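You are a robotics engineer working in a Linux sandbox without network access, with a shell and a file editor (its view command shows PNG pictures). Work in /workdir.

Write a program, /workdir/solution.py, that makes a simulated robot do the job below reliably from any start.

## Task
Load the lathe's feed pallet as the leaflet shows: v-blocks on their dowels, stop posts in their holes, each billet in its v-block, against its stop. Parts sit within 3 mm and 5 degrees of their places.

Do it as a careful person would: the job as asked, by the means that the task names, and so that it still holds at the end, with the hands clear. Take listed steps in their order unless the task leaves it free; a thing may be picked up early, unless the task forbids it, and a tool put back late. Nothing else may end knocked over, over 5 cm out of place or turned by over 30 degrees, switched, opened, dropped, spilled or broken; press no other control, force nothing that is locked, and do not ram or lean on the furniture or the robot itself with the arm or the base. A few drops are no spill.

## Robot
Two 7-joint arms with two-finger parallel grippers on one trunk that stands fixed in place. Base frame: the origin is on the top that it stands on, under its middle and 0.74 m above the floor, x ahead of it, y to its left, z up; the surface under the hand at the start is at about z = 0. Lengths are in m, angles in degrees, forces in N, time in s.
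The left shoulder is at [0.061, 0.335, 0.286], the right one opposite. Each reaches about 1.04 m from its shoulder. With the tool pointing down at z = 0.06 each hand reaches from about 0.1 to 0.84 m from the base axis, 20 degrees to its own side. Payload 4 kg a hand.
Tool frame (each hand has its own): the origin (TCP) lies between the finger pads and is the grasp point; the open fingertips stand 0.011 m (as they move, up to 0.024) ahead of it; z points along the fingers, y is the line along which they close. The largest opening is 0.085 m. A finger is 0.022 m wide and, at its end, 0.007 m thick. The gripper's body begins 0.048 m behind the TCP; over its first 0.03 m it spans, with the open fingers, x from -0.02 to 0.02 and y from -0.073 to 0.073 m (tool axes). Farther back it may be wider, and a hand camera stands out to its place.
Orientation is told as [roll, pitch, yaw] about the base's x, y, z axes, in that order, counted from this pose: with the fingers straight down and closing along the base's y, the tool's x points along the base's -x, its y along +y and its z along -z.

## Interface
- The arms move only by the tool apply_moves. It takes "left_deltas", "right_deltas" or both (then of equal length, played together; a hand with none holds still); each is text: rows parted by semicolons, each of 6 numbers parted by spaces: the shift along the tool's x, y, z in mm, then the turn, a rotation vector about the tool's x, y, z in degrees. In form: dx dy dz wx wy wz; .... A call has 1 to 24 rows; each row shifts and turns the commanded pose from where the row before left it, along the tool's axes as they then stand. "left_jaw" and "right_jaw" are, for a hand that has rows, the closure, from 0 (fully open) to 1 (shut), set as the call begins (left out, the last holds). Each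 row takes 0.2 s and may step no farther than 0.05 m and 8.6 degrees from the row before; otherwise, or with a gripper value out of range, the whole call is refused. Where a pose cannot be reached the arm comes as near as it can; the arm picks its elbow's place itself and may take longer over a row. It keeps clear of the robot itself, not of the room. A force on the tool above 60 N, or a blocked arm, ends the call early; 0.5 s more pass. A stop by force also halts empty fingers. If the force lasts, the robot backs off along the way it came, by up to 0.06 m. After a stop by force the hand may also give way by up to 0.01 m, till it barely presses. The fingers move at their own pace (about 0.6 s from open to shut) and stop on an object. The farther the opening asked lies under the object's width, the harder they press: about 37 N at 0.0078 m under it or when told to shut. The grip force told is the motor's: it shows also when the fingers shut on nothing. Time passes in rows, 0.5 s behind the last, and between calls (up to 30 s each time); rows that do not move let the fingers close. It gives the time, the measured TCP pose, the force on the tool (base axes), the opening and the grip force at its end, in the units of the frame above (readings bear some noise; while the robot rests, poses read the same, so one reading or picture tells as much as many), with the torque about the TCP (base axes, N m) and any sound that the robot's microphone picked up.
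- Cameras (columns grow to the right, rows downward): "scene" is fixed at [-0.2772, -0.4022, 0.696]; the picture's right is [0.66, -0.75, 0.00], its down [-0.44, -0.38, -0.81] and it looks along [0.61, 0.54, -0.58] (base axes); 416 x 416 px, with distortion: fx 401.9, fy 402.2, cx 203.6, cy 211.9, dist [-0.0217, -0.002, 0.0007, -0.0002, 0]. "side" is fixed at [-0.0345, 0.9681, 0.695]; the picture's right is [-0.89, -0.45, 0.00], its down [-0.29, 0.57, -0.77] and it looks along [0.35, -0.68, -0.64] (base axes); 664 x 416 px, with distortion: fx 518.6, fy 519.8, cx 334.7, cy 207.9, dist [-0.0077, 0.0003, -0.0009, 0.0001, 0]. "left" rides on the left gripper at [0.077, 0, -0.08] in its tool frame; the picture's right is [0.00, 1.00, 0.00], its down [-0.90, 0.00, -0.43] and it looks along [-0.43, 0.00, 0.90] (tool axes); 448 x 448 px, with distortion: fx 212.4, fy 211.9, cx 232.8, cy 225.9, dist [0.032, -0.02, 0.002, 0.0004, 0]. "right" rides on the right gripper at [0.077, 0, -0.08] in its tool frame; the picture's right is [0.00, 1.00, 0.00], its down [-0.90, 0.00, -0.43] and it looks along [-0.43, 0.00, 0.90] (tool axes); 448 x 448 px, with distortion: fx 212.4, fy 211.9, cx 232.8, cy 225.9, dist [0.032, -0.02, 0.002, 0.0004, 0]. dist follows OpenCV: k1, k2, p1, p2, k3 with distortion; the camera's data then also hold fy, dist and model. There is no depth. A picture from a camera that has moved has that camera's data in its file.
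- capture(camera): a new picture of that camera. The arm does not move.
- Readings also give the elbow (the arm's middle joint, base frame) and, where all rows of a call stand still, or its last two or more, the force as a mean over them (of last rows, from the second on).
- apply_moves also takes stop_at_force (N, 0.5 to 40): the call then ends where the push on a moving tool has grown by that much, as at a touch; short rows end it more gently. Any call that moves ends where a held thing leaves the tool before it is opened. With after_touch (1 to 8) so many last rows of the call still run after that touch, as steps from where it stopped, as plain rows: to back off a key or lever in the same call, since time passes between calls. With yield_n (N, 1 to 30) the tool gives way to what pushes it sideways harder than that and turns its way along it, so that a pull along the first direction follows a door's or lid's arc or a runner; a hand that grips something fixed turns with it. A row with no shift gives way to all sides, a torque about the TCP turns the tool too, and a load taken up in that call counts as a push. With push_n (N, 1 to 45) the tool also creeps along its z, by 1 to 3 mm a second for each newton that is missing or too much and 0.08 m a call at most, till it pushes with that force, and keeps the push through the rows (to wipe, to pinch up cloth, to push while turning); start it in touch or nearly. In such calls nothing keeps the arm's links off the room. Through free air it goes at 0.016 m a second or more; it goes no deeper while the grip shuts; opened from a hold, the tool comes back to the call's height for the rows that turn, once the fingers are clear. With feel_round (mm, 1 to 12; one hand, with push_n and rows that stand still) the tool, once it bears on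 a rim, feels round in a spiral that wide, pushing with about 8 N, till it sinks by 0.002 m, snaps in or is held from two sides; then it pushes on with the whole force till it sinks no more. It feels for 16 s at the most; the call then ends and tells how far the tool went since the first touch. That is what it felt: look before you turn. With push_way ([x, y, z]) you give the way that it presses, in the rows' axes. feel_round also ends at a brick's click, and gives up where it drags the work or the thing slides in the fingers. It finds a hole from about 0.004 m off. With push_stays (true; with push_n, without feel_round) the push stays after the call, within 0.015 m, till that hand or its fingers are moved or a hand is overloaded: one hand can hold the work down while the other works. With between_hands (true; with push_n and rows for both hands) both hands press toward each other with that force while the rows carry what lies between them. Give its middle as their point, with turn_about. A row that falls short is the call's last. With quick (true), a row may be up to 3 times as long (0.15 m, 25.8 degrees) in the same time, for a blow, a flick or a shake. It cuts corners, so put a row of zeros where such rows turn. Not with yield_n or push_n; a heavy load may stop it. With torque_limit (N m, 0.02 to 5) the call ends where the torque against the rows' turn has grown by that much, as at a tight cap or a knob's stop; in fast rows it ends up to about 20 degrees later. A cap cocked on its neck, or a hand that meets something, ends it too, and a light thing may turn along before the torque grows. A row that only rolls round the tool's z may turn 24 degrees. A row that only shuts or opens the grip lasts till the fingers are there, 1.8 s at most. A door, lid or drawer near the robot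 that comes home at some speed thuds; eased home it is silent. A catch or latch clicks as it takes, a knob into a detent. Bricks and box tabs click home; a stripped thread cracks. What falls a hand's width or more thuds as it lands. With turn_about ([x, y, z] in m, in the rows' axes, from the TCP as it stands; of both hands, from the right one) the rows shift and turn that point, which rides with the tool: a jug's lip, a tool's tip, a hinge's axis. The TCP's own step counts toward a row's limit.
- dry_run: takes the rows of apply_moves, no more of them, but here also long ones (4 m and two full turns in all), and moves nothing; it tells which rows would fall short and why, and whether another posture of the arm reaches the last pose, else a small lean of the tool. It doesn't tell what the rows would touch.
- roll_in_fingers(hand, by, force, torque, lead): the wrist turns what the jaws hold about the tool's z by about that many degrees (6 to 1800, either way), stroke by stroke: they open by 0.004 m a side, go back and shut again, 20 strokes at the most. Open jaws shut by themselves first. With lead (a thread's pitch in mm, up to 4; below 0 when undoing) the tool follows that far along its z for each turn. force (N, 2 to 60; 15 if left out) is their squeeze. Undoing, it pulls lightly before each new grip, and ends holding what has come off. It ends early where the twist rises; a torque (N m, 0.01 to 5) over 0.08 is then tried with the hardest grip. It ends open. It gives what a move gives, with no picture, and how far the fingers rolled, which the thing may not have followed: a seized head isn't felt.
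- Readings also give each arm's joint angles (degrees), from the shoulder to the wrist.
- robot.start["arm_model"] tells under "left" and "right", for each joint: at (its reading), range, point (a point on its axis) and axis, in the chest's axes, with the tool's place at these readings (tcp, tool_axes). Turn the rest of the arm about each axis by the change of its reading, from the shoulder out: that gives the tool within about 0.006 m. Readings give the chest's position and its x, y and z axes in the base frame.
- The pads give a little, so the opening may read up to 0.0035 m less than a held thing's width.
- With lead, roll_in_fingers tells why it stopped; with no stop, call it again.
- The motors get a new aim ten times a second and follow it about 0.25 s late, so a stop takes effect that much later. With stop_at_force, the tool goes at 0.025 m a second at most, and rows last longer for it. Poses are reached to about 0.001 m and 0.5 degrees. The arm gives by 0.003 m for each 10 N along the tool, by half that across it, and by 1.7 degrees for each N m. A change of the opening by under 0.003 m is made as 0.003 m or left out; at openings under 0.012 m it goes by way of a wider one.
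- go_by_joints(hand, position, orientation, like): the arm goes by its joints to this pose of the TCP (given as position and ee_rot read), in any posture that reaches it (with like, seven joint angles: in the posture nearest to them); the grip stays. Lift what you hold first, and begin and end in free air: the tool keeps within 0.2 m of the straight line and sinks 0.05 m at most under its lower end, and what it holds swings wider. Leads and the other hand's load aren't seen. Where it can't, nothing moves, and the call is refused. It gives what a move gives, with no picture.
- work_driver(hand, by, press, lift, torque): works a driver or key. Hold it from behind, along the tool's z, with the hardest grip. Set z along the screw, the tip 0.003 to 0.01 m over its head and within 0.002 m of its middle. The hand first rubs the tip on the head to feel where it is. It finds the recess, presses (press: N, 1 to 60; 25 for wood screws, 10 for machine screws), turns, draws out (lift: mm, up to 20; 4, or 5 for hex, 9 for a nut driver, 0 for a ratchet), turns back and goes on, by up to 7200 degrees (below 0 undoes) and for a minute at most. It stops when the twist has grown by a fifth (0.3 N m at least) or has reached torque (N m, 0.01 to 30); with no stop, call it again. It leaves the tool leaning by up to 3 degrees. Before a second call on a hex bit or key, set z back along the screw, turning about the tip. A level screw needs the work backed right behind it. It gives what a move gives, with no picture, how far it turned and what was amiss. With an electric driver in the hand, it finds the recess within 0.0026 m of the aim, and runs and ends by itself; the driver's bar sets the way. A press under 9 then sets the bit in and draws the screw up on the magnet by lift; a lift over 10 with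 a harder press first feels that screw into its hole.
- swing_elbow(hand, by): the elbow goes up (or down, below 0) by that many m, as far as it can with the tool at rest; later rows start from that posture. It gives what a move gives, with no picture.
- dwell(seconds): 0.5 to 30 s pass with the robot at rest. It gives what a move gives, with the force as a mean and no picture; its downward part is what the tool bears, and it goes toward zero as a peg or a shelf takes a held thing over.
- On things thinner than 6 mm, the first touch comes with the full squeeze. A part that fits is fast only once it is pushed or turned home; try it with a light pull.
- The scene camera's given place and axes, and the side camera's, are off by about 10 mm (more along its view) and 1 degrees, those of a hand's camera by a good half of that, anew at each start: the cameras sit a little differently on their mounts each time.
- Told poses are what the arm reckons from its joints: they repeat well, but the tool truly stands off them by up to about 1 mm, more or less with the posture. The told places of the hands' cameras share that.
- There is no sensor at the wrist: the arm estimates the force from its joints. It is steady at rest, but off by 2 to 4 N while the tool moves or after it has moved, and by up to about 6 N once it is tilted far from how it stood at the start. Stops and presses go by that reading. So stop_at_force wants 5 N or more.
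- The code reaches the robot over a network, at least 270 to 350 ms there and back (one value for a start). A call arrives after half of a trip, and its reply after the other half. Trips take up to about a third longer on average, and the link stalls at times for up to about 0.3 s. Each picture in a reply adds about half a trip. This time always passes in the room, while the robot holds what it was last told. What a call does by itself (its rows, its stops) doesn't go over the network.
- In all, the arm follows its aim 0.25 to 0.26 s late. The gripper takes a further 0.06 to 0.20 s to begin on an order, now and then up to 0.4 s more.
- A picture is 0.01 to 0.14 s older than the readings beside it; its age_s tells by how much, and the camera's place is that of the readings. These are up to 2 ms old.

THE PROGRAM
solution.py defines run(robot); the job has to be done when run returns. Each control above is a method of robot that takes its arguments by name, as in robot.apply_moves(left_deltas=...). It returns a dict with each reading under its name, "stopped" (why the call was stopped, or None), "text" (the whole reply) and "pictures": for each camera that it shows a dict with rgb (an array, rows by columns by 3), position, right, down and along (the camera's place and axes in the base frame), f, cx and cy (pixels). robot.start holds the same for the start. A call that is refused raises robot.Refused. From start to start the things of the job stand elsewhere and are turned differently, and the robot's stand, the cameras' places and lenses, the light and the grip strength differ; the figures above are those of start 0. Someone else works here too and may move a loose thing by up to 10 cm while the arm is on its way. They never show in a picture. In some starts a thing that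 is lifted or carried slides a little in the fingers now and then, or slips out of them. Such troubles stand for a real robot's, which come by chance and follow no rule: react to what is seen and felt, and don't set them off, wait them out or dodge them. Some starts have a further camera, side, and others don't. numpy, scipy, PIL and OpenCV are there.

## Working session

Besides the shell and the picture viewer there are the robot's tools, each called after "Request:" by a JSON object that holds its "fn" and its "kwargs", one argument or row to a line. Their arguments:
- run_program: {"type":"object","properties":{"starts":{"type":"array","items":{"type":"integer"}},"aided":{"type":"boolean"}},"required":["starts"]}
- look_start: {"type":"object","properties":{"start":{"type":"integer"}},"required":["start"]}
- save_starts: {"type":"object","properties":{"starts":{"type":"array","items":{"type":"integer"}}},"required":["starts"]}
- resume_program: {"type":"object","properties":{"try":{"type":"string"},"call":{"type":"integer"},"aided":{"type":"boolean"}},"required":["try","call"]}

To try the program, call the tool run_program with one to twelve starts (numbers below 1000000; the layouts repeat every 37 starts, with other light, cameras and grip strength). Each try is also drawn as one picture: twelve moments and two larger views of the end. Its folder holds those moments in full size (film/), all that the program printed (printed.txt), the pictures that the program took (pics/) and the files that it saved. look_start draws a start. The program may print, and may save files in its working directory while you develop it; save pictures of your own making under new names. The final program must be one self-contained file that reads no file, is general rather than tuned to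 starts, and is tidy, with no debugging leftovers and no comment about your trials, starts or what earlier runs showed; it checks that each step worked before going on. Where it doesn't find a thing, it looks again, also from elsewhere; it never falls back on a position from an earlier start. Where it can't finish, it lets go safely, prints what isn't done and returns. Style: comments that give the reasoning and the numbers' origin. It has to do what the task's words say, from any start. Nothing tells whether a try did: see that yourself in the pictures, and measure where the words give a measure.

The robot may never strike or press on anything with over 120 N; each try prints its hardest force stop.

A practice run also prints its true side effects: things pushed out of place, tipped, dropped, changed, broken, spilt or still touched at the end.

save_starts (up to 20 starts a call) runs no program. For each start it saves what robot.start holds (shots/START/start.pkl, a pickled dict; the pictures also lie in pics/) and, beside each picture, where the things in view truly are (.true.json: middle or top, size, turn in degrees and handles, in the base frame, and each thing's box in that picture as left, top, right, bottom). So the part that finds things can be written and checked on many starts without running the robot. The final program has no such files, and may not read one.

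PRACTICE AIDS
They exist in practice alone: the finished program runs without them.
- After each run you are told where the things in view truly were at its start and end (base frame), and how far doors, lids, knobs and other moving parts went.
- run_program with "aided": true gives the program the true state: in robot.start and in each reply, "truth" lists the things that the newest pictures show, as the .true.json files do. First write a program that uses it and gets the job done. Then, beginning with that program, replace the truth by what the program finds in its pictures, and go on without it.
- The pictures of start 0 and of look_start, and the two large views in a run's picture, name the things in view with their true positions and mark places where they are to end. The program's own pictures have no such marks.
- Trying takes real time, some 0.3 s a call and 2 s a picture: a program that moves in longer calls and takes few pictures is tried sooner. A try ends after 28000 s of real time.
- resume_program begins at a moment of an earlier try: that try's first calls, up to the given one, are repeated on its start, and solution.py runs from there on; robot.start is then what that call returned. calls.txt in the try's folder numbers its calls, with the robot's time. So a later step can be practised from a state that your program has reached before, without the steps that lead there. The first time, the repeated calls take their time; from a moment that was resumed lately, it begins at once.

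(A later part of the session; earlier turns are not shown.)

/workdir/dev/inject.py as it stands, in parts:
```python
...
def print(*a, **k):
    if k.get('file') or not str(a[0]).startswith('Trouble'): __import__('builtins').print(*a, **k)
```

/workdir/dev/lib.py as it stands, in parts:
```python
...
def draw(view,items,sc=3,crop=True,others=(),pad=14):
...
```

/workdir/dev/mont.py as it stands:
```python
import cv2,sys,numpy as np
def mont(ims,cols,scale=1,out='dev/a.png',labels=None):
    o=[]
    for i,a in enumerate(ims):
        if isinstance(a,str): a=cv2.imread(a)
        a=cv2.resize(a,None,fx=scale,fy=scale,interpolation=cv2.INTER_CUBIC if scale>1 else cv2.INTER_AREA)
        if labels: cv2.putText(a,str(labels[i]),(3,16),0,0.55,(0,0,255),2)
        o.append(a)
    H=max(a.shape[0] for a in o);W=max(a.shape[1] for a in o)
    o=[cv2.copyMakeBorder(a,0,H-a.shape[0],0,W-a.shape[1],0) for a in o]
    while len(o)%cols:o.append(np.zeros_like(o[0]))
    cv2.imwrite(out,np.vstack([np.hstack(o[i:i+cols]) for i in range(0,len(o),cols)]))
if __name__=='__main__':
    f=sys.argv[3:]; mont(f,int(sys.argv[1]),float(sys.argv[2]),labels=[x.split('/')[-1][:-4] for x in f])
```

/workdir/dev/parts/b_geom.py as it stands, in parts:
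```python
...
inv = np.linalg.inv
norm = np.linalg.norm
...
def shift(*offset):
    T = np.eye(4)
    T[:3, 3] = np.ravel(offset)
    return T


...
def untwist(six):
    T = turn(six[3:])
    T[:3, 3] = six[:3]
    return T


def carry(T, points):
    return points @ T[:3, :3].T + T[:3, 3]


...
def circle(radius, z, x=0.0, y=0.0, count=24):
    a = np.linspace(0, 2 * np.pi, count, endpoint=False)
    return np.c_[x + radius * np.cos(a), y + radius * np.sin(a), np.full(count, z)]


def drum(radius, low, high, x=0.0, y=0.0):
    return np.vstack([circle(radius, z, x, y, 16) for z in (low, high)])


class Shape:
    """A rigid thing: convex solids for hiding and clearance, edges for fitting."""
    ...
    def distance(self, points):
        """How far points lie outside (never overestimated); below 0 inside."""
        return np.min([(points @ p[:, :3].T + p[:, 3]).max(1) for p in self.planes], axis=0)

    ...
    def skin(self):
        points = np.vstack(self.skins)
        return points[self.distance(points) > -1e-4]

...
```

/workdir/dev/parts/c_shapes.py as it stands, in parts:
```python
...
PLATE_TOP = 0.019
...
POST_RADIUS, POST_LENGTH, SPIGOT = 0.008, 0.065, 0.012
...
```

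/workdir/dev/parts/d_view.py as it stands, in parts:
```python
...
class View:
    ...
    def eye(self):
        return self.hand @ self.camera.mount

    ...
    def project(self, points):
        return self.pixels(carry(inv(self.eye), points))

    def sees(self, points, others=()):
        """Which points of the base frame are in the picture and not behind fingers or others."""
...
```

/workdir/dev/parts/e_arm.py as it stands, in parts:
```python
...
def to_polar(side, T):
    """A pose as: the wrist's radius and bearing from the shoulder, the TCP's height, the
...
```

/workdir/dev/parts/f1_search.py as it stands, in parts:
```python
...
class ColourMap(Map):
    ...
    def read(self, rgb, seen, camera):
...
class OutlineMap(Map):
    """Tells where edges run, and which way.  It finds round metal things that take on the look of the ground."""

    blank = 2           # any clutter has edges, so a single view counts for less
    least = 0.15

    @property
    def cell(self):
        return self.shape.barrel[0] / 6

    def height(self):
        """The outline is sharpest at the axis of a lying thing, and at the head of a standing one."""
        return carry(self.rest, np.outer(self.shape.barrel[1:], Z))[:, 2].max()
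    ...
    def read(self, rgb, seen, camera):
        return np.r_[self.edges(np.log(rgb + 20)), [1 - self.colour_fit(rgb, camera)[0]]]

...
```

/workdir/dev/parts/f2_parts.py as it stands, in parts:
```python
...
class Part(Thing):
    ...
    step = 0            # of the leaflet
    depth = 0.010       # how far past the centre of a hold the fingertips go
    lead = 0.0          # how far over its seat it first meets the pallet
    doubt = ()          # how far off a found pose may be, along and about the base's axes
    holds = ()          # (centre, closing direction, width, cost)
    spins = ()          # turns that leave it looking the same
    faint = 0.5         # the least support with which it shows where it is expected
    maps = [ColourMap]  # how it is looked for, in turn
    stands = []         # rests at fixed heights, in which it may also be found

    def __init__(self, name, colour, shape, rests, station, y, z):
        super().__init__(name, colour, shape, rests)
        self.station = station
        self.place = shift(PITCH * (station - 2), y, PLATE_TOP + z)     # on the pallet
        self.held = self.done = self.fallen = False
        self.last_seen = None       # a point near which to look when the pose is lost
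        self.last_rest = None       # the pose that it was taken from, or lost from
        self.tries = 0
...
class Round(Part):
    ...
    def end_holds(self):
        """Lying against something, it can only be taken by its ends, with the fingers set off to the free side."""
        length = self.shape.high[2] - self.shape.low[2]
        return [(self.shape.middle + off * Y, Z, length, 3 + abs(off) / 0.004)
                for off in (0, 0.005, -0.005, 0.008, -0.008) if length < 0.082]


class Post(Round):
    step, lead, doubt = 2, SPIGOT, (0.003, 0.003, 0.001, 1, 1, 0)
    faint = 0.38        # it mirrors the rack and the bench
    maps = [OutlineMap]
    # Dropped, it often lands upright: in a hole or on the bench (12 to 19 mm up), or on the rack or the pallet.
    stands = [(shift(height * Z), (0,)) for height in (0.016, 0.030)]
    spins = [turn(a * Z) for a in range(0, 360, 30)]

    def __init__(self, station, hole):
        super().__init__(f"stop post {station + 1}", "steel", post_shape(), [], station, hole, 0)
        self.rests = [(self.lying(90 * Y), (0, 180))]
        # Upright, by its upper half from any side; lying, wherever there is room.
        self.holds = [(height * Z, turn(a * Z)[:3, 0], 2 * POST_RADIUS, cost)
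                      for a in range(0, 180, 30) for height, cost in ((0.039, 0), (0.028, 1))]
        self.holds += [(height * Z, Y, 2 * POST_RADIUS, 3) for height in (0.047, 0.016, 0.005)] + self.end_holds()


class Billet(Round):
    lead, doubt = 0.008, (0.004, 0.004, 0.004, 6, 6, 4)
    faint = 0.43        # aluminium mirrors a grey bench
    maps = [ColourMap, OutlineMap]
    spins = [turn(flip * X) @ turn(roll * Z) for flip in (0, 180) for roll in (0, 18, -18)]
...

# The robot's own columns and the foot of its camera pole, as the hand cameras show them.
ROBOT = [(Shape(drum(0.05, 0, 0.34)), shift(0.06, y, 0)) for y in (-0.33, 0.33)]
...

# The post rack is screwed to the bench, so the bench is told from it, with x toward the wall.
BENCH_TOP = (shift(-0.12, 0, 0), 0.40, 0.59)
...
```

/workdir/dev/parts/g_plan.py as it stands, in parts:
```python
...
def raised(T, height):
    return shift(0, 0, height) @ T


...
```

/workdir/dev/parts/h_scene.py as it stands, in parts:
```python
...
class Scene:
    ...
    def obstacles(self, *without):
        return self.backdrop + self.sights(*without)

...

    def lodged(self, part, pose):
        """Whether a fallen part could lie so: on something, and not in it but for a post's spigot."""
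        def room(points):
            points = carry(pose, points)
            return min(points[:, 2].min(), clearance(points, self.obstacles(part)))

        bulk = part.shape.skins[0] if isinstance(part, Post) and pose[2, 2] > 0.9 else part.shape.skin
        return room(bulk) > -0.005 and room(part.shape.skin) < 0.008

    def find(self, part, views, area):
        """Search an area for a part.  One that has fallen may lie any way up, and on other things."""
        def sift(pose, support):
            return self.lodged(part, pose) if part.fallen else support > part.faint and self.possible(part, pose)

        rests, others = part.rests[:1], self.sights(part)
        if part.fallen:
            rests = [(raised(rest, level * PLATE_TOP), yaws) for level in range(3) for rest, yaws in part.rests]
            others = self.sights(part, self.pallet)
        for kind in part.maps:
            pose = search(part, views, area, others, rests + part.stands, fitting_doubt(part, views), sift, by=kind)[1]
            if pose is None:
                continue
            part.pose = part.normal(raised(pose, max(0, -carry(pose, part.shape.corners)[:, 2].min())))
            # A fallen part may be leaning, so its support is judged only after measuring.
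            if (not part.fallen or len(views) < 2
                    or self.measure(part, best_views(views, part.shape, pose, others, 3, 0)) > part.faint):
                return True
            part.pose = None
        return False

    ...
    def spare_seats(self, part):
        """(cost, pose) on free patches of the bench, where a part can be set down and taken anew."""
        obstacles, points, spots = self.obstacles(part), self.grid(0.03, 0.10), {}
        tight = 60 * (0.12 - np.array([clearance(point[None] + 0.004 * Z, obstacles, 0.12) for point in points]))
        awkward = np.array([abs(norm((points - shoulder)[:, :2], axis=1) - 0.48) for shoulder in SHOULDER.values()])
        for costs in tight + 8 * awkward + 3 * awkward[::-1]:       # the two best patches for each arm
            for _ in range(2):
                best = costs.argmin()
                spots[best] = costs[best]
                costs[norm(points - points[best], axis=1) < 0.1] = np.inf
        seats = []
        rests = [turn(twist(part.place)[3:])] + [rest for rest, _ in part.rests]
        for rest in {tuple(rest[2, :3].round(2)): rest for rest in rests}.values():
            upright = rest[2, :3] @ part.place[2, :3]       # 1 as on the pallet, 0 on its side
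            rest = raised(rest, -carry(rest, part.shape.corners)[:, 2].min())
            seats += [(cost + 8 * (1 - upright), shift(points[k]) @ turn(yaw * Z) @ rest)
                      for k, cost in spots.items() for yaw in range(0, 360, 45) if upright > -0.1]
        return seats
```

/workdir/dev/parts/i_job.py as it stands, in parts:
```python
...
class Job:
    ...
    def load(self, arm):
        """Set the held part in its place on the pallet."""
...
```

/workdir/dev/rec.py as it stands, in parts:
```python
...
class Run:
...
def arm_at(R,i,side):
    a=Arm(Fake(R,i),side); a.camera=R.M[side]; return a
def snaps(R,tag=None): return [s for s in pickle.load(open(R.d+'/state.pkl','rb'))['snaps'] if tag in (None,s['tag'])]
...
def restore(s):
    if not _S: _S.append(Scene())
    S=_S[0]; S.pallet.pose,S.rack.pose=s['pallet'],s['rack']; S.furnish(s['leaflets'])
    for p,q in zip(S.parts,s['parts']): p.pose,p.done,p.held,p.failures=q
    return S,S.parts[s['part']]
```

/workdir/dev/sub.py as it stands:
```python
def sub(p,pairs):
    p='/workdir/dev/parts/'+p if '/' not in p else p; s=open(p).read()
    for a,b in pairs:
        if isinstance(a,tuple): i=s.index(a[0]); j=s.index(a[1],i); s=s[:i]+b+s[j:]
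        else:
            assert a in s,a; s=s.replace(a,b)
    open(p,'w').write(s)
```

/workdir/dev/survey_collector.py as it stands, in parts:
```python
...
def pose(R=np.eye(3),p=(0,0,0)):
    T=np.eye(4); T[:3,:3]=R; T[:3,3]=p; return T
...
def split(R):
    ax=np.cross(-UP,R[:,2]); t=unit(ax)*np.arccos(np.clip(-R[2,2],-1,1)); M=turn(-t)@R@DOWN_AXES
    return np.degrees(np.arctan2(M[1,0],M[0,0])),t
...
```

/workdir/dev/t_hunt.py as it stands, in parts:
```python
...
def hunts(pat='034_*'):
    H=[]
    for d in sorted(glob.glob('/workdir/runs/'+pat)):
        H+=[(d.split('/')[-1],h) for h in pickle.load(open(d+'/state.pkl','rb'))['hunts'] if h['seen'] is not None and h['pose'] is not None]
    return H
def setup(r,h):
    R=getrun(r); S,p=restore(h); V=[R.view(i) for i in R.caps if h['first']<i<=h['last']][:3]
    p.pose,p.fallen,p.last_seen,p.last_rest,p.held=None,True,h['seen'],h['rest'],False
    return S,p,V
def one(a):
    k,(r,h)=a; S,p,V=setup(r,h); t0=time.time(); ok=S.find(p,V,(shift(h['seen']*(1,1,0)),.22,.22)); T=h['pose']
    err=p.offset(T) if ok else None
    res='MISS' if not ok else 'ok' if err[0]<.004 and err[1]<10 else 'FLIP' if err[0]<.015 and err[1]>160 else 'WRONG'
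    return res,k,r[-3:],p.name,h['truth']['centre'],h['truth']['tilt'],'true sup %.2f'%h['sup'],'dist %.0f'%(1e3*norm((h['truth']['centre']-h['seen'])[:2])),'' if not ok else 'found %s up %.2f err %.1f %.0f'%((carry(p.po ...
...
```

```bash
cd /workdir; cat > dev/x.py <<'E'
exec(open('/workdir/dev/rec.py').read())
R=Run('034_start417')
a=arm_at(R,457,'right'); T=a.pose
for i in range(458,462):
    n,k,r=R.C[i-1]
    if i==461: T=arm_at(R,460,'right').pose
    for j,row in enumerate(k['right_deltas'].split(';')):
        T=T@untwist(np.array(row.split(),float)/[1000,1000,1000,1,1,1])
        if j%4==3 or j==len(k['right_deltas'].split(';'))-1: print(i,j,T[:3,3]*1000,to_polar('right',T))
    print(r['text'][:1500] if i==459 else '')
s=snaps(R,'plan')[-1]; S,p=restore([s for s in snaps(R,'plan') if s['call']==453][0]); print(S.rack.pose,S.pallet.pose)
print({tuple((T[:3,3]*1000).round()):round(c,1) for c,T in S.spare_seats(p)[::8]})
E
python3 dev/x.py | cut -c1-700
```

```text
458 3 [419.36 -64.03 187.38] [ 0.46 36.76  0.19 -0.37  2.37 98.94]
458 7 [380.47 -93.34 240.26] [ 0.41 36.74  0.24 -0.37  2.37 98.96]
458 11 [ 324.56 -100.73  240.48] [  0.36  41.2    0.24  -0.33   2.21 108.32]
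458 15 [285.78 -60.72 240.48] [  0.36  50.23   0.24  -0.23   1.89 126.92]
458 19 [240.92 -27.19 240.51] [  0.36  59.26   0.24  -0.14   1.56 145.52]
458 23 [191.07  -1.08 240.59] [  0.36  68.31   0.24  -0.05   1.23 164.1 ]

459 3 [137.45  16.89 240.71] [  0.36  77.37   0.24   0.05   0.89 182.67]
459 7 [ 81.39  26.17 240.88] [  0.36  86.45   0.24   0.13   0.54 201.23]
459 11 [ 24.3   26.44 241.07] [  0.36  95.53   0.24   0.22   0.18 219.78]
459 15 [ 13.06 133.03 240.73] [  0.47  95.64   0.24   0.22   0.18 219.67]
459 19 [  7.25 186.13 188.14] [  0.52  95.7    0.19   0.22   0.18 219.61]
459 23 [  6.89 185.76  83.3 ] [  0.52  95.75   0.08   0.22   0.18 219.56]
time: 1119.1
left_position: [0.2287, 0.6244, 0.3993]
left_ee_rot: [0.1, -0.4, -119.8]
left_ft_force: [-0.5, 0.5, -0.4]
left_torque: [-0.07, -0.03, 0.07]
left_finger_gap: 0.0852
left_grasp_force: 0.0
left_joint angles: [-16.1, 3.5, 48.4, 87.0, -2.7, 91.0, 4.2]
left_elbow: [0.087, 0.3459, 0.706]
right_position: [0.0296, 0.0274, 0.2412]
right_ee_rot: [-0.3, 0.4, -47.5]
right_ft_force: [3.4, -0.6, -1.0]
right_torque: [-0.1, 0.45, 0.11]
right_finger_gap: 0.0652
right_grasp_force: 23.9
right_joint angles: [60.9, 15.3, -41.5, 106.0, 10.9, 62.7, 26.2]
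right_elbow: [0.118, -0.2401, 0.693]
right hand out of reach, approached as far as the arm can: row 12 (row 12: the arm would meet the robot's body; short by 0.005 m and 3.0 degrees)
right joints allow a turn about the tool's z of: [0.0, -40.0]
chest position: [0.0, -0.0001, 0.2859]
chest axes: [[1.0, 0.0, 0.0], [0.0, 1.0, 0.0], [0.0, 0.0, 1.0]]
460 0 [  6.89 185.76  83.3 ] [  0.52  95.75   0.08   0.22   0.18 219.56]

461 3 [ 20.07 140.16 241.6 ] [  0.47  94.67   0.24   0.28  -0.03 217.93]
461 7 [ 14.02 167.98 162.17] [  0.5   95.19   0.16   0.14  -0.02 218.61]
461 11 [  8.21 188.18  82.74] [  0.52  95.71   0.08  -0.    -0.   219.29]
461 12 [  8.21 188.18  82.74] [  0.52  95.71   0.08  -0.    -0.   219.29]

[[ 1.   -0.01  0.    0.41]
 [ 0.01  1.    0.    0.1 ]
 [ 0.    0.    1.    0.  ]
 [ 0.    0.    0.    1.  ]] [[-0.1   0.99  0.    0.25]
 [-0.99 -0.1   0.    0.08]
 [ 0.    0.    1.    0.  ]
 [ 0.    0.    0.    1.  ]]
{(np.float64(472.0), np.float64(562.0), np.float64(12.0)): np.float64(1.6), (np.float64(352.0), np.float64(591.0), np.float64(12.0)): np.float64(2.2), (np.float64(-6.0), np.float64(174.0), np.float64(12.0)): np.float64(1.3), (np.float64(387.0), np.float64(-389.0), np.float64(12.0)): np.float64(2.1), (np.float64(472.0), np.float64(562.0), np.float64(8.0)): np.float64(9.6), (np.float64(352.0), np.float64(591.0), np.float64(8.0)): np.float64(10.2), (np.float64(-6.0), np.float64(174.0), np.float64(8.0)): np.float64(9.3), (np.float64(387.0), np.float64(-389.0), np.float64(8.0)): np.float64(10.1)}
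```

View /workdir/start0/pics/000_side.png

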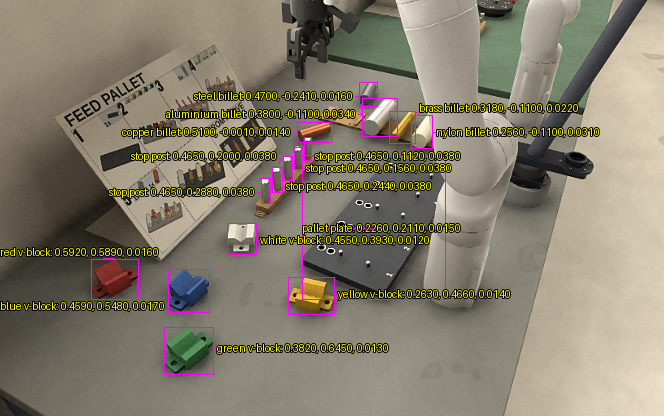

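```bash
cd /workdir; cat > dev/x.py <<'E'
import glob,pickle,collections
for d in sorted(glob.glob('/workdir/runs/*/calls.pkl')):
    try: C=pickle.load(open(d,'rb'))
    except Exception as e: continue
    out=[]
    for i,c in enumerate(C):
        for l in (c[2].get('text') or '').split('\n'):
            if 'out of reach' in l:
                side=l.split()[0]; out.append((i+1,side,c[2].get(side+'_position'),l.split('(')[-1][:110]))
    if out: print(d.split('/')[-2],len(out),out[0], out[-1][:3] if len(out)>1 else '')
E
timeout 550 python3 dev/x.py | cut -c1-300 | tail -50
```

```text
017_start21 3 (366, 'right', [0.1525, -0.2725, 0.0765], "row 3: the arm would meet the robot's body; short by 0.007 m and 0.0 degrees)") (377, 'right', [0.1538, -0.2725, 0.0766])
017_start4 10 (133, 'right', [0.1899, 0.3796, 0.0816], "row 3: the arm would meet the robot's body; short by 0.012 m and 0.0 degrees)") (155, 'right', [0.1892, 0.3773, 0.0714])
018_start31 13 (264, 'right', [0.0043, 0.0466, 0.2285], "row 4: the arm would meet the robot's body; short by 0.021 m and 5.0 degrees)") (280, 'left', [-0.1187, -0.0516, 0.1721])
034_start417 37 (459, 'right', [0.0296, 0.0274, 0.2412], "row 12: the arm would meet the robot's body; short by 0.005 m and 3.0 degrees)") (501, 'right', [0.4042, -0.3634, 0.5386])
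```

```bash
cd /workdir; python3 - <<'E'
import glob,json,numpy as np
for d in ['shots/%d'%i for i in range(0,37,3)]+['runs/034_start417','runs/018_start31']:
    f=glob.glob(d+'/pics/*scene.json')
    if f: print(d,json.load(open(sorted(f)[0]))['position'])
E
ls runs/034_start417 | head -20; ls runs/034_start417/film | head -20
```

```text
shots/0 [-0.2772, -0.4022, 0.696]
shots/3 [0.1455, 0.8841, 0.7874]
shots/6 [-0.0753, -0.3403, 0.8695]
shots/9 [-0.351, -0.4785, 0.8841]
shots/12 [0.3956, 1.3027, 0.8808]
shots/15 [-0.0842, -0.3462, 0.9304]
shots/18 [-0.1662, -0.5126, 1.1772]
shots/21 [-0.0862, 0.8791, 0.6667]
shots/24 [0.4364, 0.8541, 0.8419]
shots/27 [-0.0694, -0.3688, 0.9296]
shots/30 [-0.1712, -0.3995, 0.7586]
shots/33 [0.0072, -0.3637, 0.9119]
shots/36 [0.3403, 0.8407, 0.7906]
runs/034_start417 [-0.2662, -0.4202, 0.8171]
runs/018_start31 [-0.113, -0.2057, 0.9467]
calls.pkl
calls.txt
film
film.png
log.txt
pics
printed.txt
solution.py
state.pkl
00_0s.png
01_37s.png
02_69s.png
03_130s.png
04_189s.png
05_275s.png
06_350s.png
07_499s.png
08_696s.png
09_926s.png
10_1028s.png
11_1178s.png
```

```bash
cd /workdir; python3 - <<'E'
import sys; sys.path.insert(0,'dev')
from mont import mont
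import glob
fs=['runs/034_start417/film/11_1178s.png','runs/034_start417/film/01_37s.png']+[f for i in (3,12,21,24) for f in glob.glob(f'shots/{i}/pics/*scene.png')]
mont(fs,3,1)
E
```

```text
(no output)
```

View /workdir/dev/a.png

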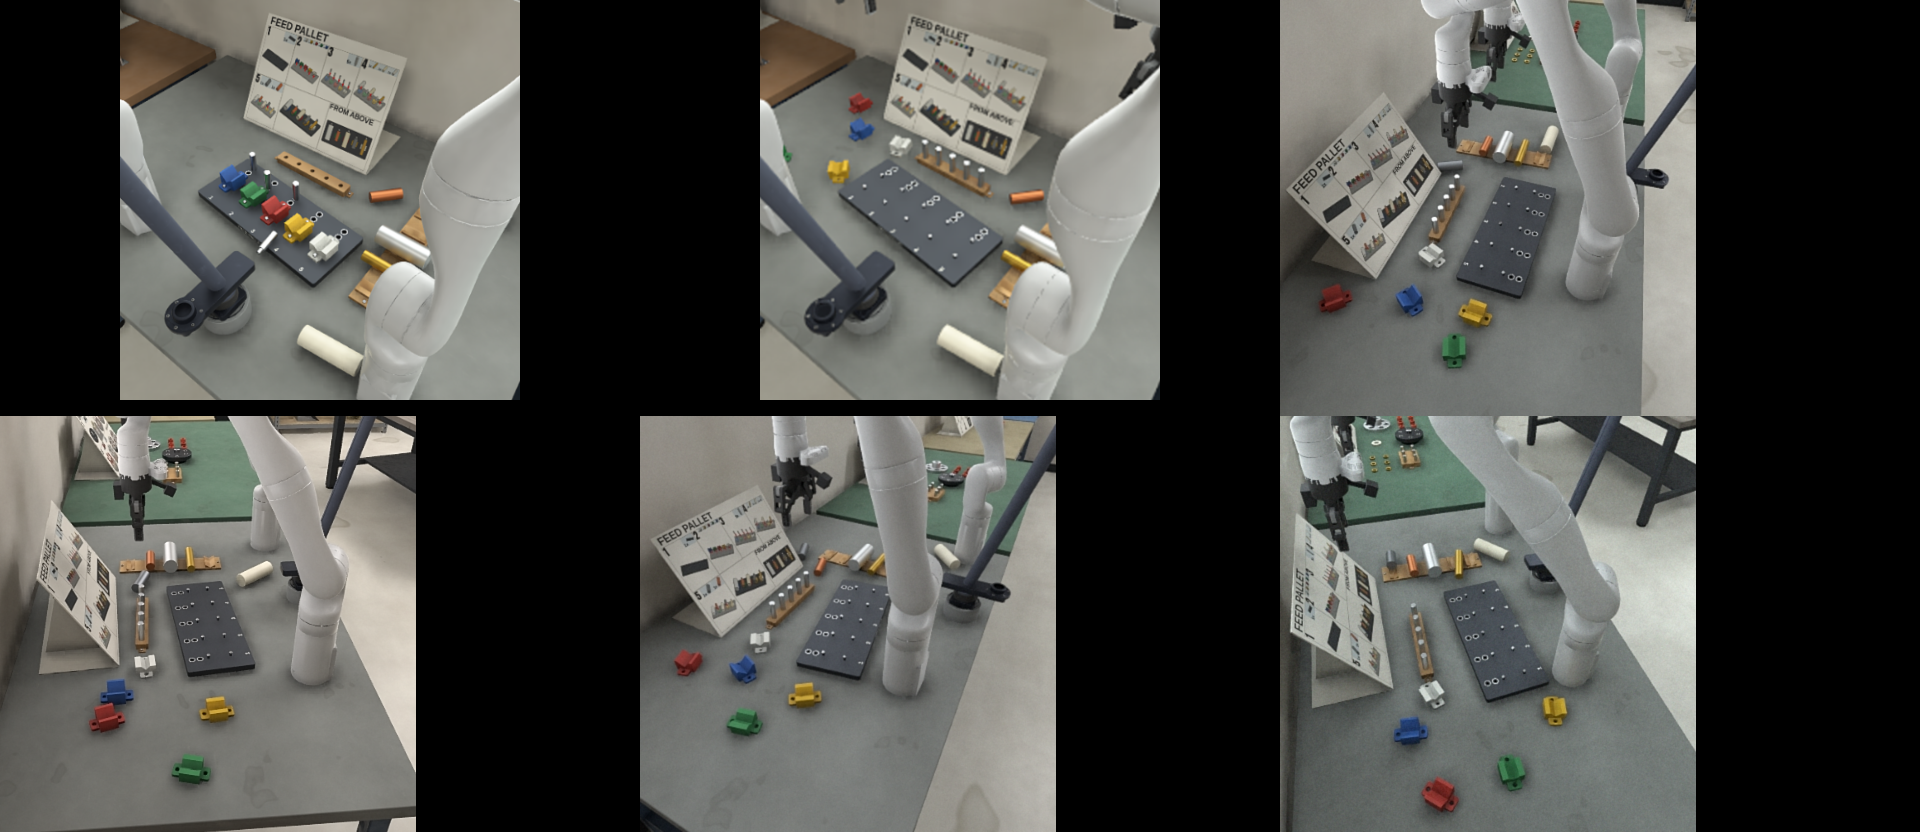

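```bash
cd /workdir; grep -E "plan |ASIDE|TROUBLE|TRUTH|SEATED" runs/034_start410/log.txt | grep -n "post 3" | cut -c1-200 | sed 's/np.float64//g' | head -50; echo; grep -E "plan |ASIDE|TROUBLE|TRUTH|SEATED" runs/034_start389/log.txt | grep -n "post 4" | cut -c1-200 | sed 's/np.float64//g' | tail -24
```

```text
37:253 590s plan stop post 3 0.02 right [0.67, 52.58, 0.07, 0.0, -0.0, 67.37] (0.016, (0.032), None, None)
38:257 600s plan stop post 3 0.01 right [0.67, 52.67, 0.07, 0.05, 0.12, 67.29] (0.016, (0.032), None, None)
40:272 636s TRUTH stop post 3 ([0.254, 0.013, 0.008], 90, 88.0) sup 0.60 found None
41:272 636s plan stop post 3 19.30 right [0.39, 60.68, 0.02, -0.55, -0.25, 204.92] ((0.065), (0.081), True, None)
42:276 661s plan stop post 3 19.29 right [0.39, 60.44, 0.02, -0.02, -0.01, 205.43] ((0.065), (0.081), True, None)
43:282 686s TROUBLE lifting the stop post 3, the hand was let go: the held thing left the tool
44:289 702s TRUTH stop post 3 ([0.26, 0.014, 0.008], 90, 87.0) sup 0.68 found None
45:289 702s plan stop post 3 20.56 right [0.39, 60.1, 0.02, -0.63, -0.3, 25.56] ((0.065), (0.081), True, None)
46:293 721s plan stop post 3 19.74 right [0.39, 59.17, 0.02, 0.38, 0.2, 27.68] ((0.065), (0.081), True, None)
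47:297 744s ASIDE stop post 3
49:306 763s plan stop post 3 14.07 right [0.51, 7.86, 0.03, -0.0, 0.0, 172.14] (0.016, (0.032), True, None)
58:350 890s plan stop post 3 14.39 right [0.51, 7.86, 0.03, -0.0, 0.0, 172.14] (0.016, (0.032), True, None)
67:415 1075s plan stop post 3 14.39 right [0.51, 7.86, 0.03, -0.0, 0.0, 172.14] (0.016, (0.032), True, None)
70:435 1146s plan stop post 3 14.39 right [0.51, 7.86, 0.03, -0.0, 0.0, 172.14] (0.016, (0.032), True, None)
71:442 1194s plan stop post 3 13.89 right [0.51, 8.07, 0.03, -0.0, 0.0, 171.93] (0.016, (0.032), True, None)
72:446 1215s ASIDE stop post 3
73:454 1228s plan stop post 3 13.89 right [0.51, 7.86, 0.03, -0.0, 0.0, 172.14] (0.016, (0.032), True, None)
74:458 1262s plan stop post 3 13.89 right [0.51, 7.83, 0.03, -0.0, 0.0, 172.17] (0.016, (0.032), True, None)
75:463 1284s ASIDE stop post 3
76:471 1296s plan stop post 3 13.89 right [0.51, 7.86, 0.03, -0.0, 0.0, 172.14] (0.016, (0.032), True, None)
77:475 1331s plan stop post 3 13.89 right [0.51, 7.83, 0.03, -0.0, 0.0, 172.17] (0.016, (0.032), True, None)
78:480 1354s ASIDE stop post 3
79:488 1366s plan stop post 3 13.89 right [0.51, 7.86, 0.03, -0.0, 0.0, 172.14] (0.016, (0.032), True, None)
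80:492 1400s plan stop post 3 13.89 right [0.51, 7.87, 0.03, -0.0, 0.0, 172.13] (0.016, (0.032), True, None)
81:496 1423s ASIDE stop post 3
82:504 1435s plan stop post 3 13.89 right [0.51, 7.86, 0.03, -0.0, 0.0, 172.14] (0.016, (0.032), True, None)
83:508 1469s plan stop post 3 13.89 right [0.51, 7.83, 0.03, -0.0, 0.0, 172.17] (0.016, (0.032), True, None)
84:512 1490s ASIDE stop post 3
85:520 1503s plan stop post 3 13.89 right [0.51, 7.86, 0.03, -0.0, 0.0, 172.14] (0.016, (0.032), True, None)
86:524 1537s plan stop post 3 13.89 right [0.51, 7.9, 0.03, -0.0, 0.0, 172.1] (0.016, (0.032), True, None)
87:528 1561s ASIDE stop post 3
88:536 1573s plan stop post 3 13.89 right [0.51, 7.86, 0.03, -0.0, 0.0, 172.14] (0.016, (0.032), True, None)
89:540 1607s plan stop post 3 13.89 right [0.51, 7.77, 0.03, -0.0, 0.0, 172.23] (0.016, (0.032), True, None)
90:545 1630s ASIDE stop post 3
91:553 1642s plan stop post 3 13.89 right [0.51, 7.86, 0.03, -0.0, 0.0, 172.14] (0.016, (0.032), True, None)
92:557 1676s plan stop post 3 13.89 right [0.51, 7.89, 0.03, -0.0, 0.0, 172.11] (0.016, (0.032), True, None)
93:561 1698s ASIDE stop post 3

59:365 1076s ASIDE stop post 4
61:373 1092s plan stop post 4 13.89 right [0.51, 7.91, 0.03, -0.0, 0.0, 172.09] (0.016, (0.032), True, None)
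82:483 1483s plan stop post 4 13.91 right [0.51, 7.91, 0.03, -0.0, 0.0, 172.09] (0.016, (0.032), True, None)
86:506 1564s plan stop post 4 14.39 right [0.51, 7.91, 0.03, -0.0, 0.0, 172.09] (0.016, (0.032), True, None)
90:530 1650s plan stop post 4 14.39 right [0.51, 7.91, 0.03, -0.0, 0.0, 172.09] (0.016, (0.032), True, None)
91:536 1694s plan stop post 4 13.89 right [0.51, 7.91, 0.03, -0.0, 0.0, 172.09] (0.016, (0.032), True, None)
92:541 1718s ASIDE stop post 4
93:549 1731s plan stop post 4 13.89 right [0.51, 7.91, 0.03, -0.0, 0.0, 172.09] (0.016, (0.032), True, None)
94:553 1765s plan stop post 4 13.89 right [0.51, 7.41, 0.03, -0.0, 0.0, 172.59] (0.016, (0.032), True, None)
95:557 1785s ASIDE stop post 4
96:565 1798s plan stop post 4 13.89 right [0.51, 7.91, 0.03, -0.0, 0.0, 172.09] (0.016, (0.032), True, None)
97:569 1833s plan stop post 4 13.89 right [0.51, 7.96, 0.03, -0.0, 0.0, 172.04] (0.016, (0.032), True, None)
98:574 1856s TROUBLE lifting the stop post 4, the hand was stopped in row 7 (right hand): the held thing left the tool; the commanded pose is now the measured one
99:581 1873s TRUTH stop post 4 ([0.562, -0.26, 0.008], 90, -87.0) sup 0.62 found None
100:581 1873s plan stop post 4 16.94 right [0.51, 7.93, 0.02, 0.09, 0.7, 82.95] ((0.065), (0.081), True, None)
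101:585 1908s plan stop post 4 21.08 right [0.52, 7.89, 0.03, -0.0, 0.0, 175.48] (0.016, (0.032), True, None)
102:589 1925s plan stop post 4 16.89 right [0.52, 7.65, 0.03, -0.0, 0.0, 175.4] (0.016, (0.032), True, None)
103:593 1961s ASIDE stop post 4
104:601 1973s plan stop post 4 15.70 right [0.66, 6.12, 0.03, 3.2, 29.83, 173.88] (0.016, (0.032), True, None)
105:605 2012s plan stop post 4 15.61 right [0.66, 6.05, 0.03, 3.16, 29.83, 173.95] (0.016, (0.032), True, None)
106:611 2046s ASIDE stop post 4
107:619 2063s plan stop post 4 0.12 right [0.47, 8.56, 0.07, 0.0, -0.0, 291.44] (0.016, (0.032), None, None)
108:623 2070s plan stop post 4 0.00 right [0.47, 8.59, 0.06, -0.03, 0.08, 291.41] (0.016, (0.032), None, None)
109:638 2102s SEATED stop post 4 1.0mm 0.5deg
```

```bash
cd /workdir; cat > dev/x.py <<'E'
import sys; sys.path.insert(0,'/workdir/dev')
from sub import sub
sub('f2_parts.py',[
('''        self.holds += [(height * Z, Y, 2 * POST_RADIUS, 3) for height in (0.047, 0.016, 0.005)] + self.end_holds()
''','''        self.holds += [(height * Z, Y, 2 * POST_RADIUS, 3) for height in (0.047, 0.016, 0.005)] + self.end_holds()

    def normal(self, pose):
        if self.fallen and pose[2, 2] > 0.975:      # within 13 degrees of upright, it has righted itself
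            return shift(carry(pose, self.shape.middle) - self.shape.middle)
        return super().normal(pose)
'''),
(('# The robot\'s own columns','# The post rack is screwed'),'''# The robot's own columns, and its camera pole that leans back from a foot, as the cameras show them.
ROBOT = [(Shape(drum(0.05, 0, 0.34)), shift(0.06, y, 0)) for y in (-0.33, 0.33)]
ROBOT.append((Shape(drum(0.055, 0, 0.16), np.r_[circle(0.03, 0.1, -0.02), circle(0.03, 0.8, -0.2)]), np.eye(4)))

''')])
sub('h_scene.py',[
(('    def lodged(self','    def find(self'),'''    def lodged(self, part, pose):
        """Whether a fallen part could lie so: not in anything, and borne all round its middle.

        Only a post's spigot can be in something, in a hole; that holds it even where it leans.
        """
        points = carry(pose, part.shape.skin)
        room = np.min([points[:, 2], *(shape.distance(carry(inv(T), points)) for shape, T in self.obstacles(part))], 0)
        spigot = (part.shape.skin[:, 2] < 0) & isinstance(part, Post) & (pose[2, 2] > 0.9)
        borne = points[room < max(room.min(), 0) + 0.004] - carry(pose, part.shape.middle)
        steady = (borne @ circle(1, 0).T).max(0).min() > -0.001 or (room[spigot] < -0.004).any()
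        return steady and room[~spigot].min() > -0.005 and points[:, 2].min() > -0.005 and room.min() < 0.008

'''),
('''        awkward = np.array(''','''        tight += sum(5 * (norm(points - T[:3, 3], axis=1) < 0.1) for _, T in part.failures)
        awkward = np.array('''),
])
E
python3 dev/x.py; sed -n 1,40p dev/t_hunt.py; (timeout 575 python3 dev/t_hunt2.py '034_*' 2>&1 | cut -c1-400)
```

```text
# scores Scene.find on the labelled hunts: python t_hunt.py 'glob' [indices]
import os; os.environ['OMP_NUM_THREADS']=os.environ['OPENBLAS_NUM_THREADS']='1'
exec(open('/workdir/dev/rec.py').read()); cv2.setNumThreads(1)
from functools import lru_cache
@lru_cache(None)
def getrun(r): return Run(r)
def hunts(pat='034_*'):
    H=[]
    for d in sorted(glob.glob('/workdir/runs/'+pat)):
        H+=[(d.split('/')[-1],h) for h in pickle.load(open(d+'/state.pkl','rb'))['hunts'] if h['seen'] is not None and h['pose'] is not None]
    return H
def setup(r,h):
    R=getrun(r); S,p=restore(h); V=[R.view(i) for i in R.caps if h['first']<i<=h['last']][:3]
    p.pose,p.fallen,p.last_seen,p.last_rest,p.held=None,True,h['seen'],h['rest'],False
    return S,p,V
def one(a):
    k,(r,h)=a; S,p,V=setup(r,h); t0=time.time(); ok=S.find(p,V,(shift(h['seen']*(1,1,0)),.22,.22)); T=h['pose']
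    err=p.offset(T) if ok else None
    res='MISS' if not ok else 'ok' if err[0]<.004 and err[1]<10 else 'FLIP' if err[0]<.015 and err[1]>160 else 'WRONG'
    return res,k,r[-3:],p.name,h['truth']['centre'],h['truth']['tilt'],'true sup %.2f'%h['sup'],'dist %.0f'%(1e3*norm((h['truth']['centre']-h['seen'])[:2])),'' if not ok else 'found %s up %.2f err %.1f %.0f'%((carry(p.pose,p.shape.middle)*1e3).round(),p.pose[2,2],err[0]*1e3,err[1]),round(time.time()-t0),err
if __name__=='__main__':
    from multiprocessing import Pool; import collections
    H=list(enumerate(hunts(sys.argv[1]))); H=[H[int(i)] for i in sys.argv[2:]] or H; C=collections.Counter(); ts=[]; E=[]
    with Pool(2) as P:
        for x in P.imap(one,H,2):
            C[x[0]]+=1; ts.append(x[-2]); E+=[x[-1]] if x[0]=='ok' else []
            if x[0]!='ok' or len(sys.argv)>2: print(*x[:-1],flush=True)
    print(dict(C),'time',np.percentile(ts,(50,100)),'err',np.percentile(np.array(E)*(1e3,1),(50,95),axis=0).T.tolist())
Counter({'ok': 70, 'MISS': 4, 'WRONG': 3}) time [11.33 13.81]
WRONG 6 stop post 4 [0.594, -0.193, 0.008] 90 found [ 591. -198.    7.] up 0.01 err 4.9 6
MISS 31 stop post 5 [0.585, 0.505, 0.008] 90 
MISS 32 stop post 5 [0.209, 0.351, 0.016] 106 
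MISS 52 stop post 1 [0.464, 0.122, 0.044] 20 
MISS 55 stop post 3 [0.254, 0.013, 0.008] 90 
WRONG 67 stop post 4 [0.391, 0.034, 0.008] 90 found [397.  34.  10.] up -0.07 err 6.6 4
WRONG 75 stop post 4 [0.49, 0.198, 0.008] 90 found [485. 199.  14.] up -0.05 err 7.3 2
false: [(4, np.False_, np.float64(0.59), 0.29, [446.0, -57.0, 19.0]), (6, np.False_, np.float64(0.58), 0.24, [509.0, -19.0, 49.0]), (14, np.False_, np.float64(0.4), 0.35, [475.0, -92.0, 37.0]), (16, np.False_, np.float64(0.63), 0.23, [471.0, -82.0, 42.0]), (24, np.False_, np.float64(0.49), 0.33, [490.0, 18.0, 40.0]), (25, np.False_, np.float64(0.5), 0.32, [492.0, 19.0, 46.0]), (27, np.False_, np.f
sup lying true [0.54 0.56 0.56 0.57 0.58 0.59] 0.66 false 0.41 [0.61 0.61 0.63 0.64 0.65 0.65]
sup upright true [0.63 0.63 0.65 0.65 0.67 0.67] 0.73 false 0.52 [0.66 0.68 0.72 0.73 0.73 0.74]
match lying true [0.19 0.24 0.24 0.25 0.31 0.31] 0.39 false 0.23 [0.3  0.32 0.32 0.33 0.33 0.35]
match upright true [0.14 0.26 0.29 0.31 0.31 0.34] 0.39 false 0.13 [0.18 0.18 0.18 0.19 0.21 0.21]
product lying true [0.09 0.15 0.16 0.17 0.17 0.19] 0.25 false 0.08 [0.16 0.16 0.16 0.17 0.18 0.19]
product upright true [0.1  0.17 0.19 0.2  0.24 0.25] 0.28 false 0.05 [0.09 0.09 0.1  0.1  0.11 0.11]
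```

```bash
cd /workdir; cat > dev/x.py <<'E'
exec(open('/workdir/dev/t_hunt.py').read().split("def one(a)")[0])
A=pickle.load(open('/workdir/dev/cache/hunt2.out','rb')); H=hunts(); ims=[]; lab=[]
for a in A:
    if 'post' not in a[2]: continue
    for c in sorted([c for c in a[-1] if not c[0]],key=lambda c:-c[2]*c[3])[:1]:
        if c[2]*c[3]>.14:
            S,p,V=setup(*H[a[1]]); v=min(V,key=lambda v:norm(v.eye[:3,3]-c[5])+1*(not v.sees(c[5][None])[0])); u=v.project(c[5][None])[0].astype(int)
            im=cv2.copyMakeBorder(v.rgb[...,::-1].astype(np.uint8),60,60,60,60,0)[u[1]:u[1]+120,u[0]:u[0]+120]; im=cv2.resize(im,None,fx=2.5,fy=2.5,interpolation=cv2.INTER_CUBIC); cv2.circle(im,(150,150),3,(255,0,255),1)
            ims.append(im); lab.append('%d %.2f %.2f z%.0f'%(a[1],c[2],c[3],c[5][2]*1e3))
mont(ims,5,1,labels=lab)
E
python3 dev/x.py
```

```text
(no output)
```

View /workdir/dev/a.png

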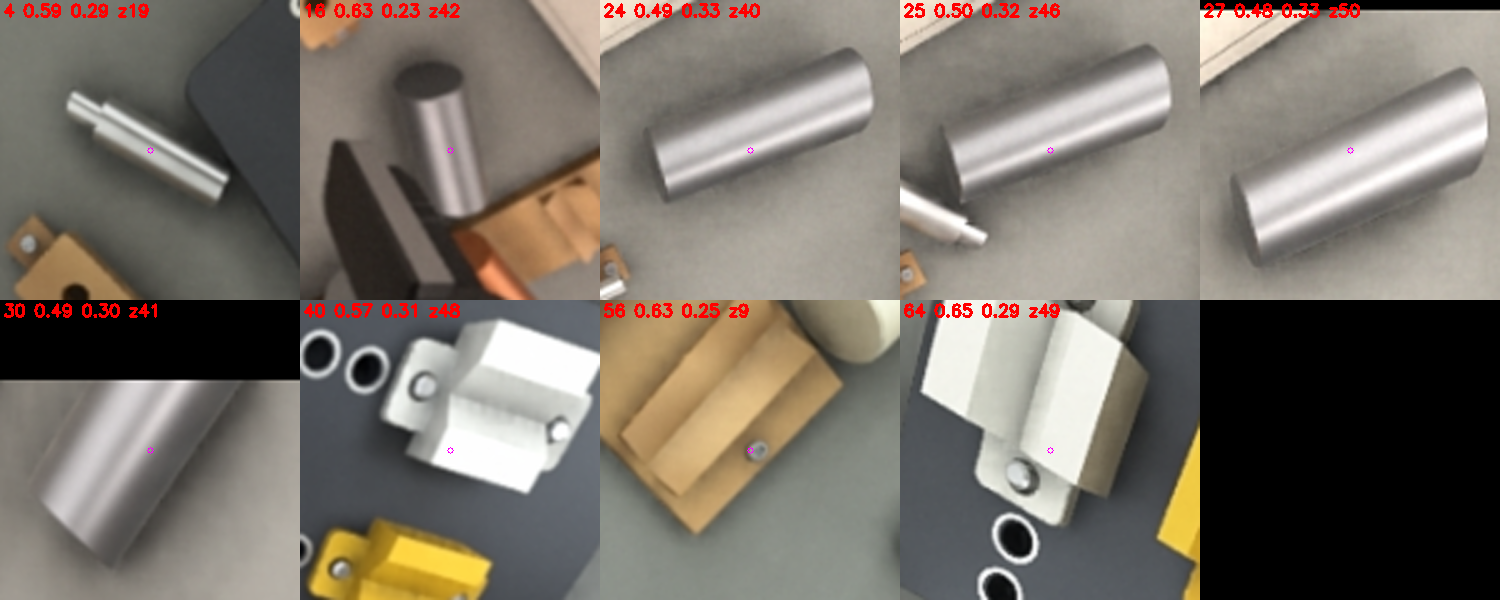

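```bash
cd /workdir; cat > dev/x.py <<'E'
exec(open('/workdir/dev/t_hunt.py').read().split("def one(a)")[0])
import collections
H=hunts()
print(sorted(collections.Counter((round(h['truth']['centre'][2]*1e3),h['truth']['tilt']) for r,h in H if 'post' in h['truth']['name']).items()))
print(np.sort([round(1e3*norm((h['truth']['centre']-h['seen'])[:2])) for r,h in H]))
for d in sorted(glob.glob('/workdir/runs/034_*')):
    for h in pickle.load(open(d+'/state.pkl','rb'))['hunts']:
        if h['pose'] is None: print(d,h['call'],h['truth'],h['seen'])
E
python3 dev/x.py
```

```text
[((8, 90), 43), ((14, 101), 3), ((16, 106), 1), ((20, 113), 1), ((26, 90), 2), ((33, 0), 3), ((38, 0), 10), ((39, 0), 8), ((44, 20), 1), ((51, 0), 1), ((52, 0), 2)]
[  0   0   0   0   0   0   1   1   1   1   1   1   1   1   1   1   1   2   2   2   3   3   3   3   4   4   4   4   5   5   5   7   8  10  11  13  13  17  17
  17  19  25  26  27  28  33  33  35  36  37  41  42  46  49  51  53  53  54  55  58  61  62  68  71  75  75  76  77  78  78  92  92  98 104 112 212 249]
```

```bash
cd /workdir; cat > dev/x.py <<'E'
import sys; sys.path.insert(0,'/workdir/dev')
from sub import sub
sub('f2_parts.py',[
('''    stands = []         # rests at fixed heights, in which it may also be found
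''','''    levels = (0, PLATE_TOP, 2 * PLATE_TOP)      # at which it may lie after a fall: the bench, the pallet, a v-block
    stands = []         # rests at fixed heights, in which it may also be found
'''),
('''    maps = [OutlineMap]
''','''    maps, levels = [OutlineMap], (0, PLATE_TOP)
''')])
sub('h_scene.py',[
('''(raised(rest, level * PLATE_TOP), yaws) for level in range(3) for''','''(raised(rest, level), yaws) for level in part.levels for''')])
sub('f1_search.py',[('least = 0.15','least = 0.13')])
E
python3 dev/x.py; (timeout 575 python3 dev/t_hunt2.py '034_*' 2>&1 | cut -c1-600)
```

```text
Counter({'ok': 71, 'WRONG': 4, 'MISS': 2}) time [ 8.93 12.78]
WRONG 6 stop post 4 [0.594, -0.193, 0.008] 90 found [ 591. -198.    7.] up 0.01 err 4.9 6
MISS 31 stop post 5 [0.585, 0.505, 0.008] 90 
MISS 52 stop post 1 [0.464, 0.122, 0.044] 20 
WRONG 55 stop post 3 [0.254, 0.013, 0.008] 90 found [ 229. -109.   12.] up -0.07 err 123.7 87
WRONG 67 stop post 4 [0.391, 0.034, 0.008] 90 found [397.  34.  10.] up -0.07 err 6.6 4
WRONG 75 stop post 4 [0.49, 0.198, 0.008] 90 found [485. 199.  14.] up -0.05 err 7.3 2
false: [(4, np.False_, np.float64(0.59), 0.29, [446.0, -57.0, 19.0]), (55, np.False_, np.float64(0.6), 0.22, [230.0, -109.0, 8.0]), (56, np.False_, np.float64(0.63), 0.25, [229.0, -108.0, 9.0])]
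sup lying true [0.54 0.56 0.56 0.57 0.58 0.59] 0.66 false 0.31 [0.51 0.51 0.59 0.61 0.64 0.65]
sup upright true [0.63 0.63 0.65 0.65 0.67 0.67] 0.73 false 0.52 [0.66 0.68 0.72 0.73 0.73 0.74]
match lying true [0.19 0.24 0.24 0.25 0.31 0.31] 0.39 false 0.22 [0.28 0.28 0.29 0.29 0.29 0.32]
match upright true [0.14 0.26 0.29 0.31 0.31 0.34] 0.39 false 0.13 [0.18 0.18 0.18 0.19 0.21 0.21]
product lying true [0.09 0.15 0.16 0.17 0.17 0.19] 0.25 false 0.07 [0.11 0.12 0.12 0.13 0.16 0.17]
product upright true [0.1  0.17 0.19 0.2  0.24 0.25] 0.28 false 0.05 [0.09 0.09 0.1  0.1  0.11 0.11]
```

```bash
cd /workdir; cat > dev/x.py <<'E'
exec(open('/workdir/dev/t_hunt.py').read().split("def one(a)")[0])
A=pickle.load(open('/workdir/dev/cache/hunt2.out','rb')); H=hunts(); ims=[]; lab=[]
for k in (6,55,67,75,52):
    S,p,V=setup(*H[k]); T=H[k][1]['pose']
    print(k,'true lodged',S.lodged(p,T),[(round(c[2],2),round(c[3],2),(c[5]*1e3).round().tolist()) for c in A[k][-1] if c[0]])
    for v in V:
        im=draw(v,[(p.shape,T)],sc=4,pad=22); ims.append(im); lab.append(str(k))
mont(ims,6,1,labels=lab)
E
python3 dev/x.py
```

```text
6 true lodged True [(np.float64(0.56), 0.35, [592.0, -198.0, 7.0]), (np.float64(0.58), 0.21, [590.0, -198.0, 15.0])]
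55 true lodged True []
67 true lodged True [(np.float64(0.61), 0.23, [391.0, 34.0, 7.0]), (np.float64(0.68), 0.25, [391.0, 34.0, 6.0])]
75 true lodged True [(np.float64(0.67), 0.33, [492.0, 198.0, 9.0]), (np.float64(0.59), 0.32, [492.0, 199.0, 7.0]), (np.float64(0.66), 0.38, [492.0, 198.0, 11.0])]
52 true lodged True [(np.float64(0.73), 0.14, [465.0, 122.0, 44.0]), (np.float64(0.61), 0.04, [460.0, 129.0, 42.0])]
```

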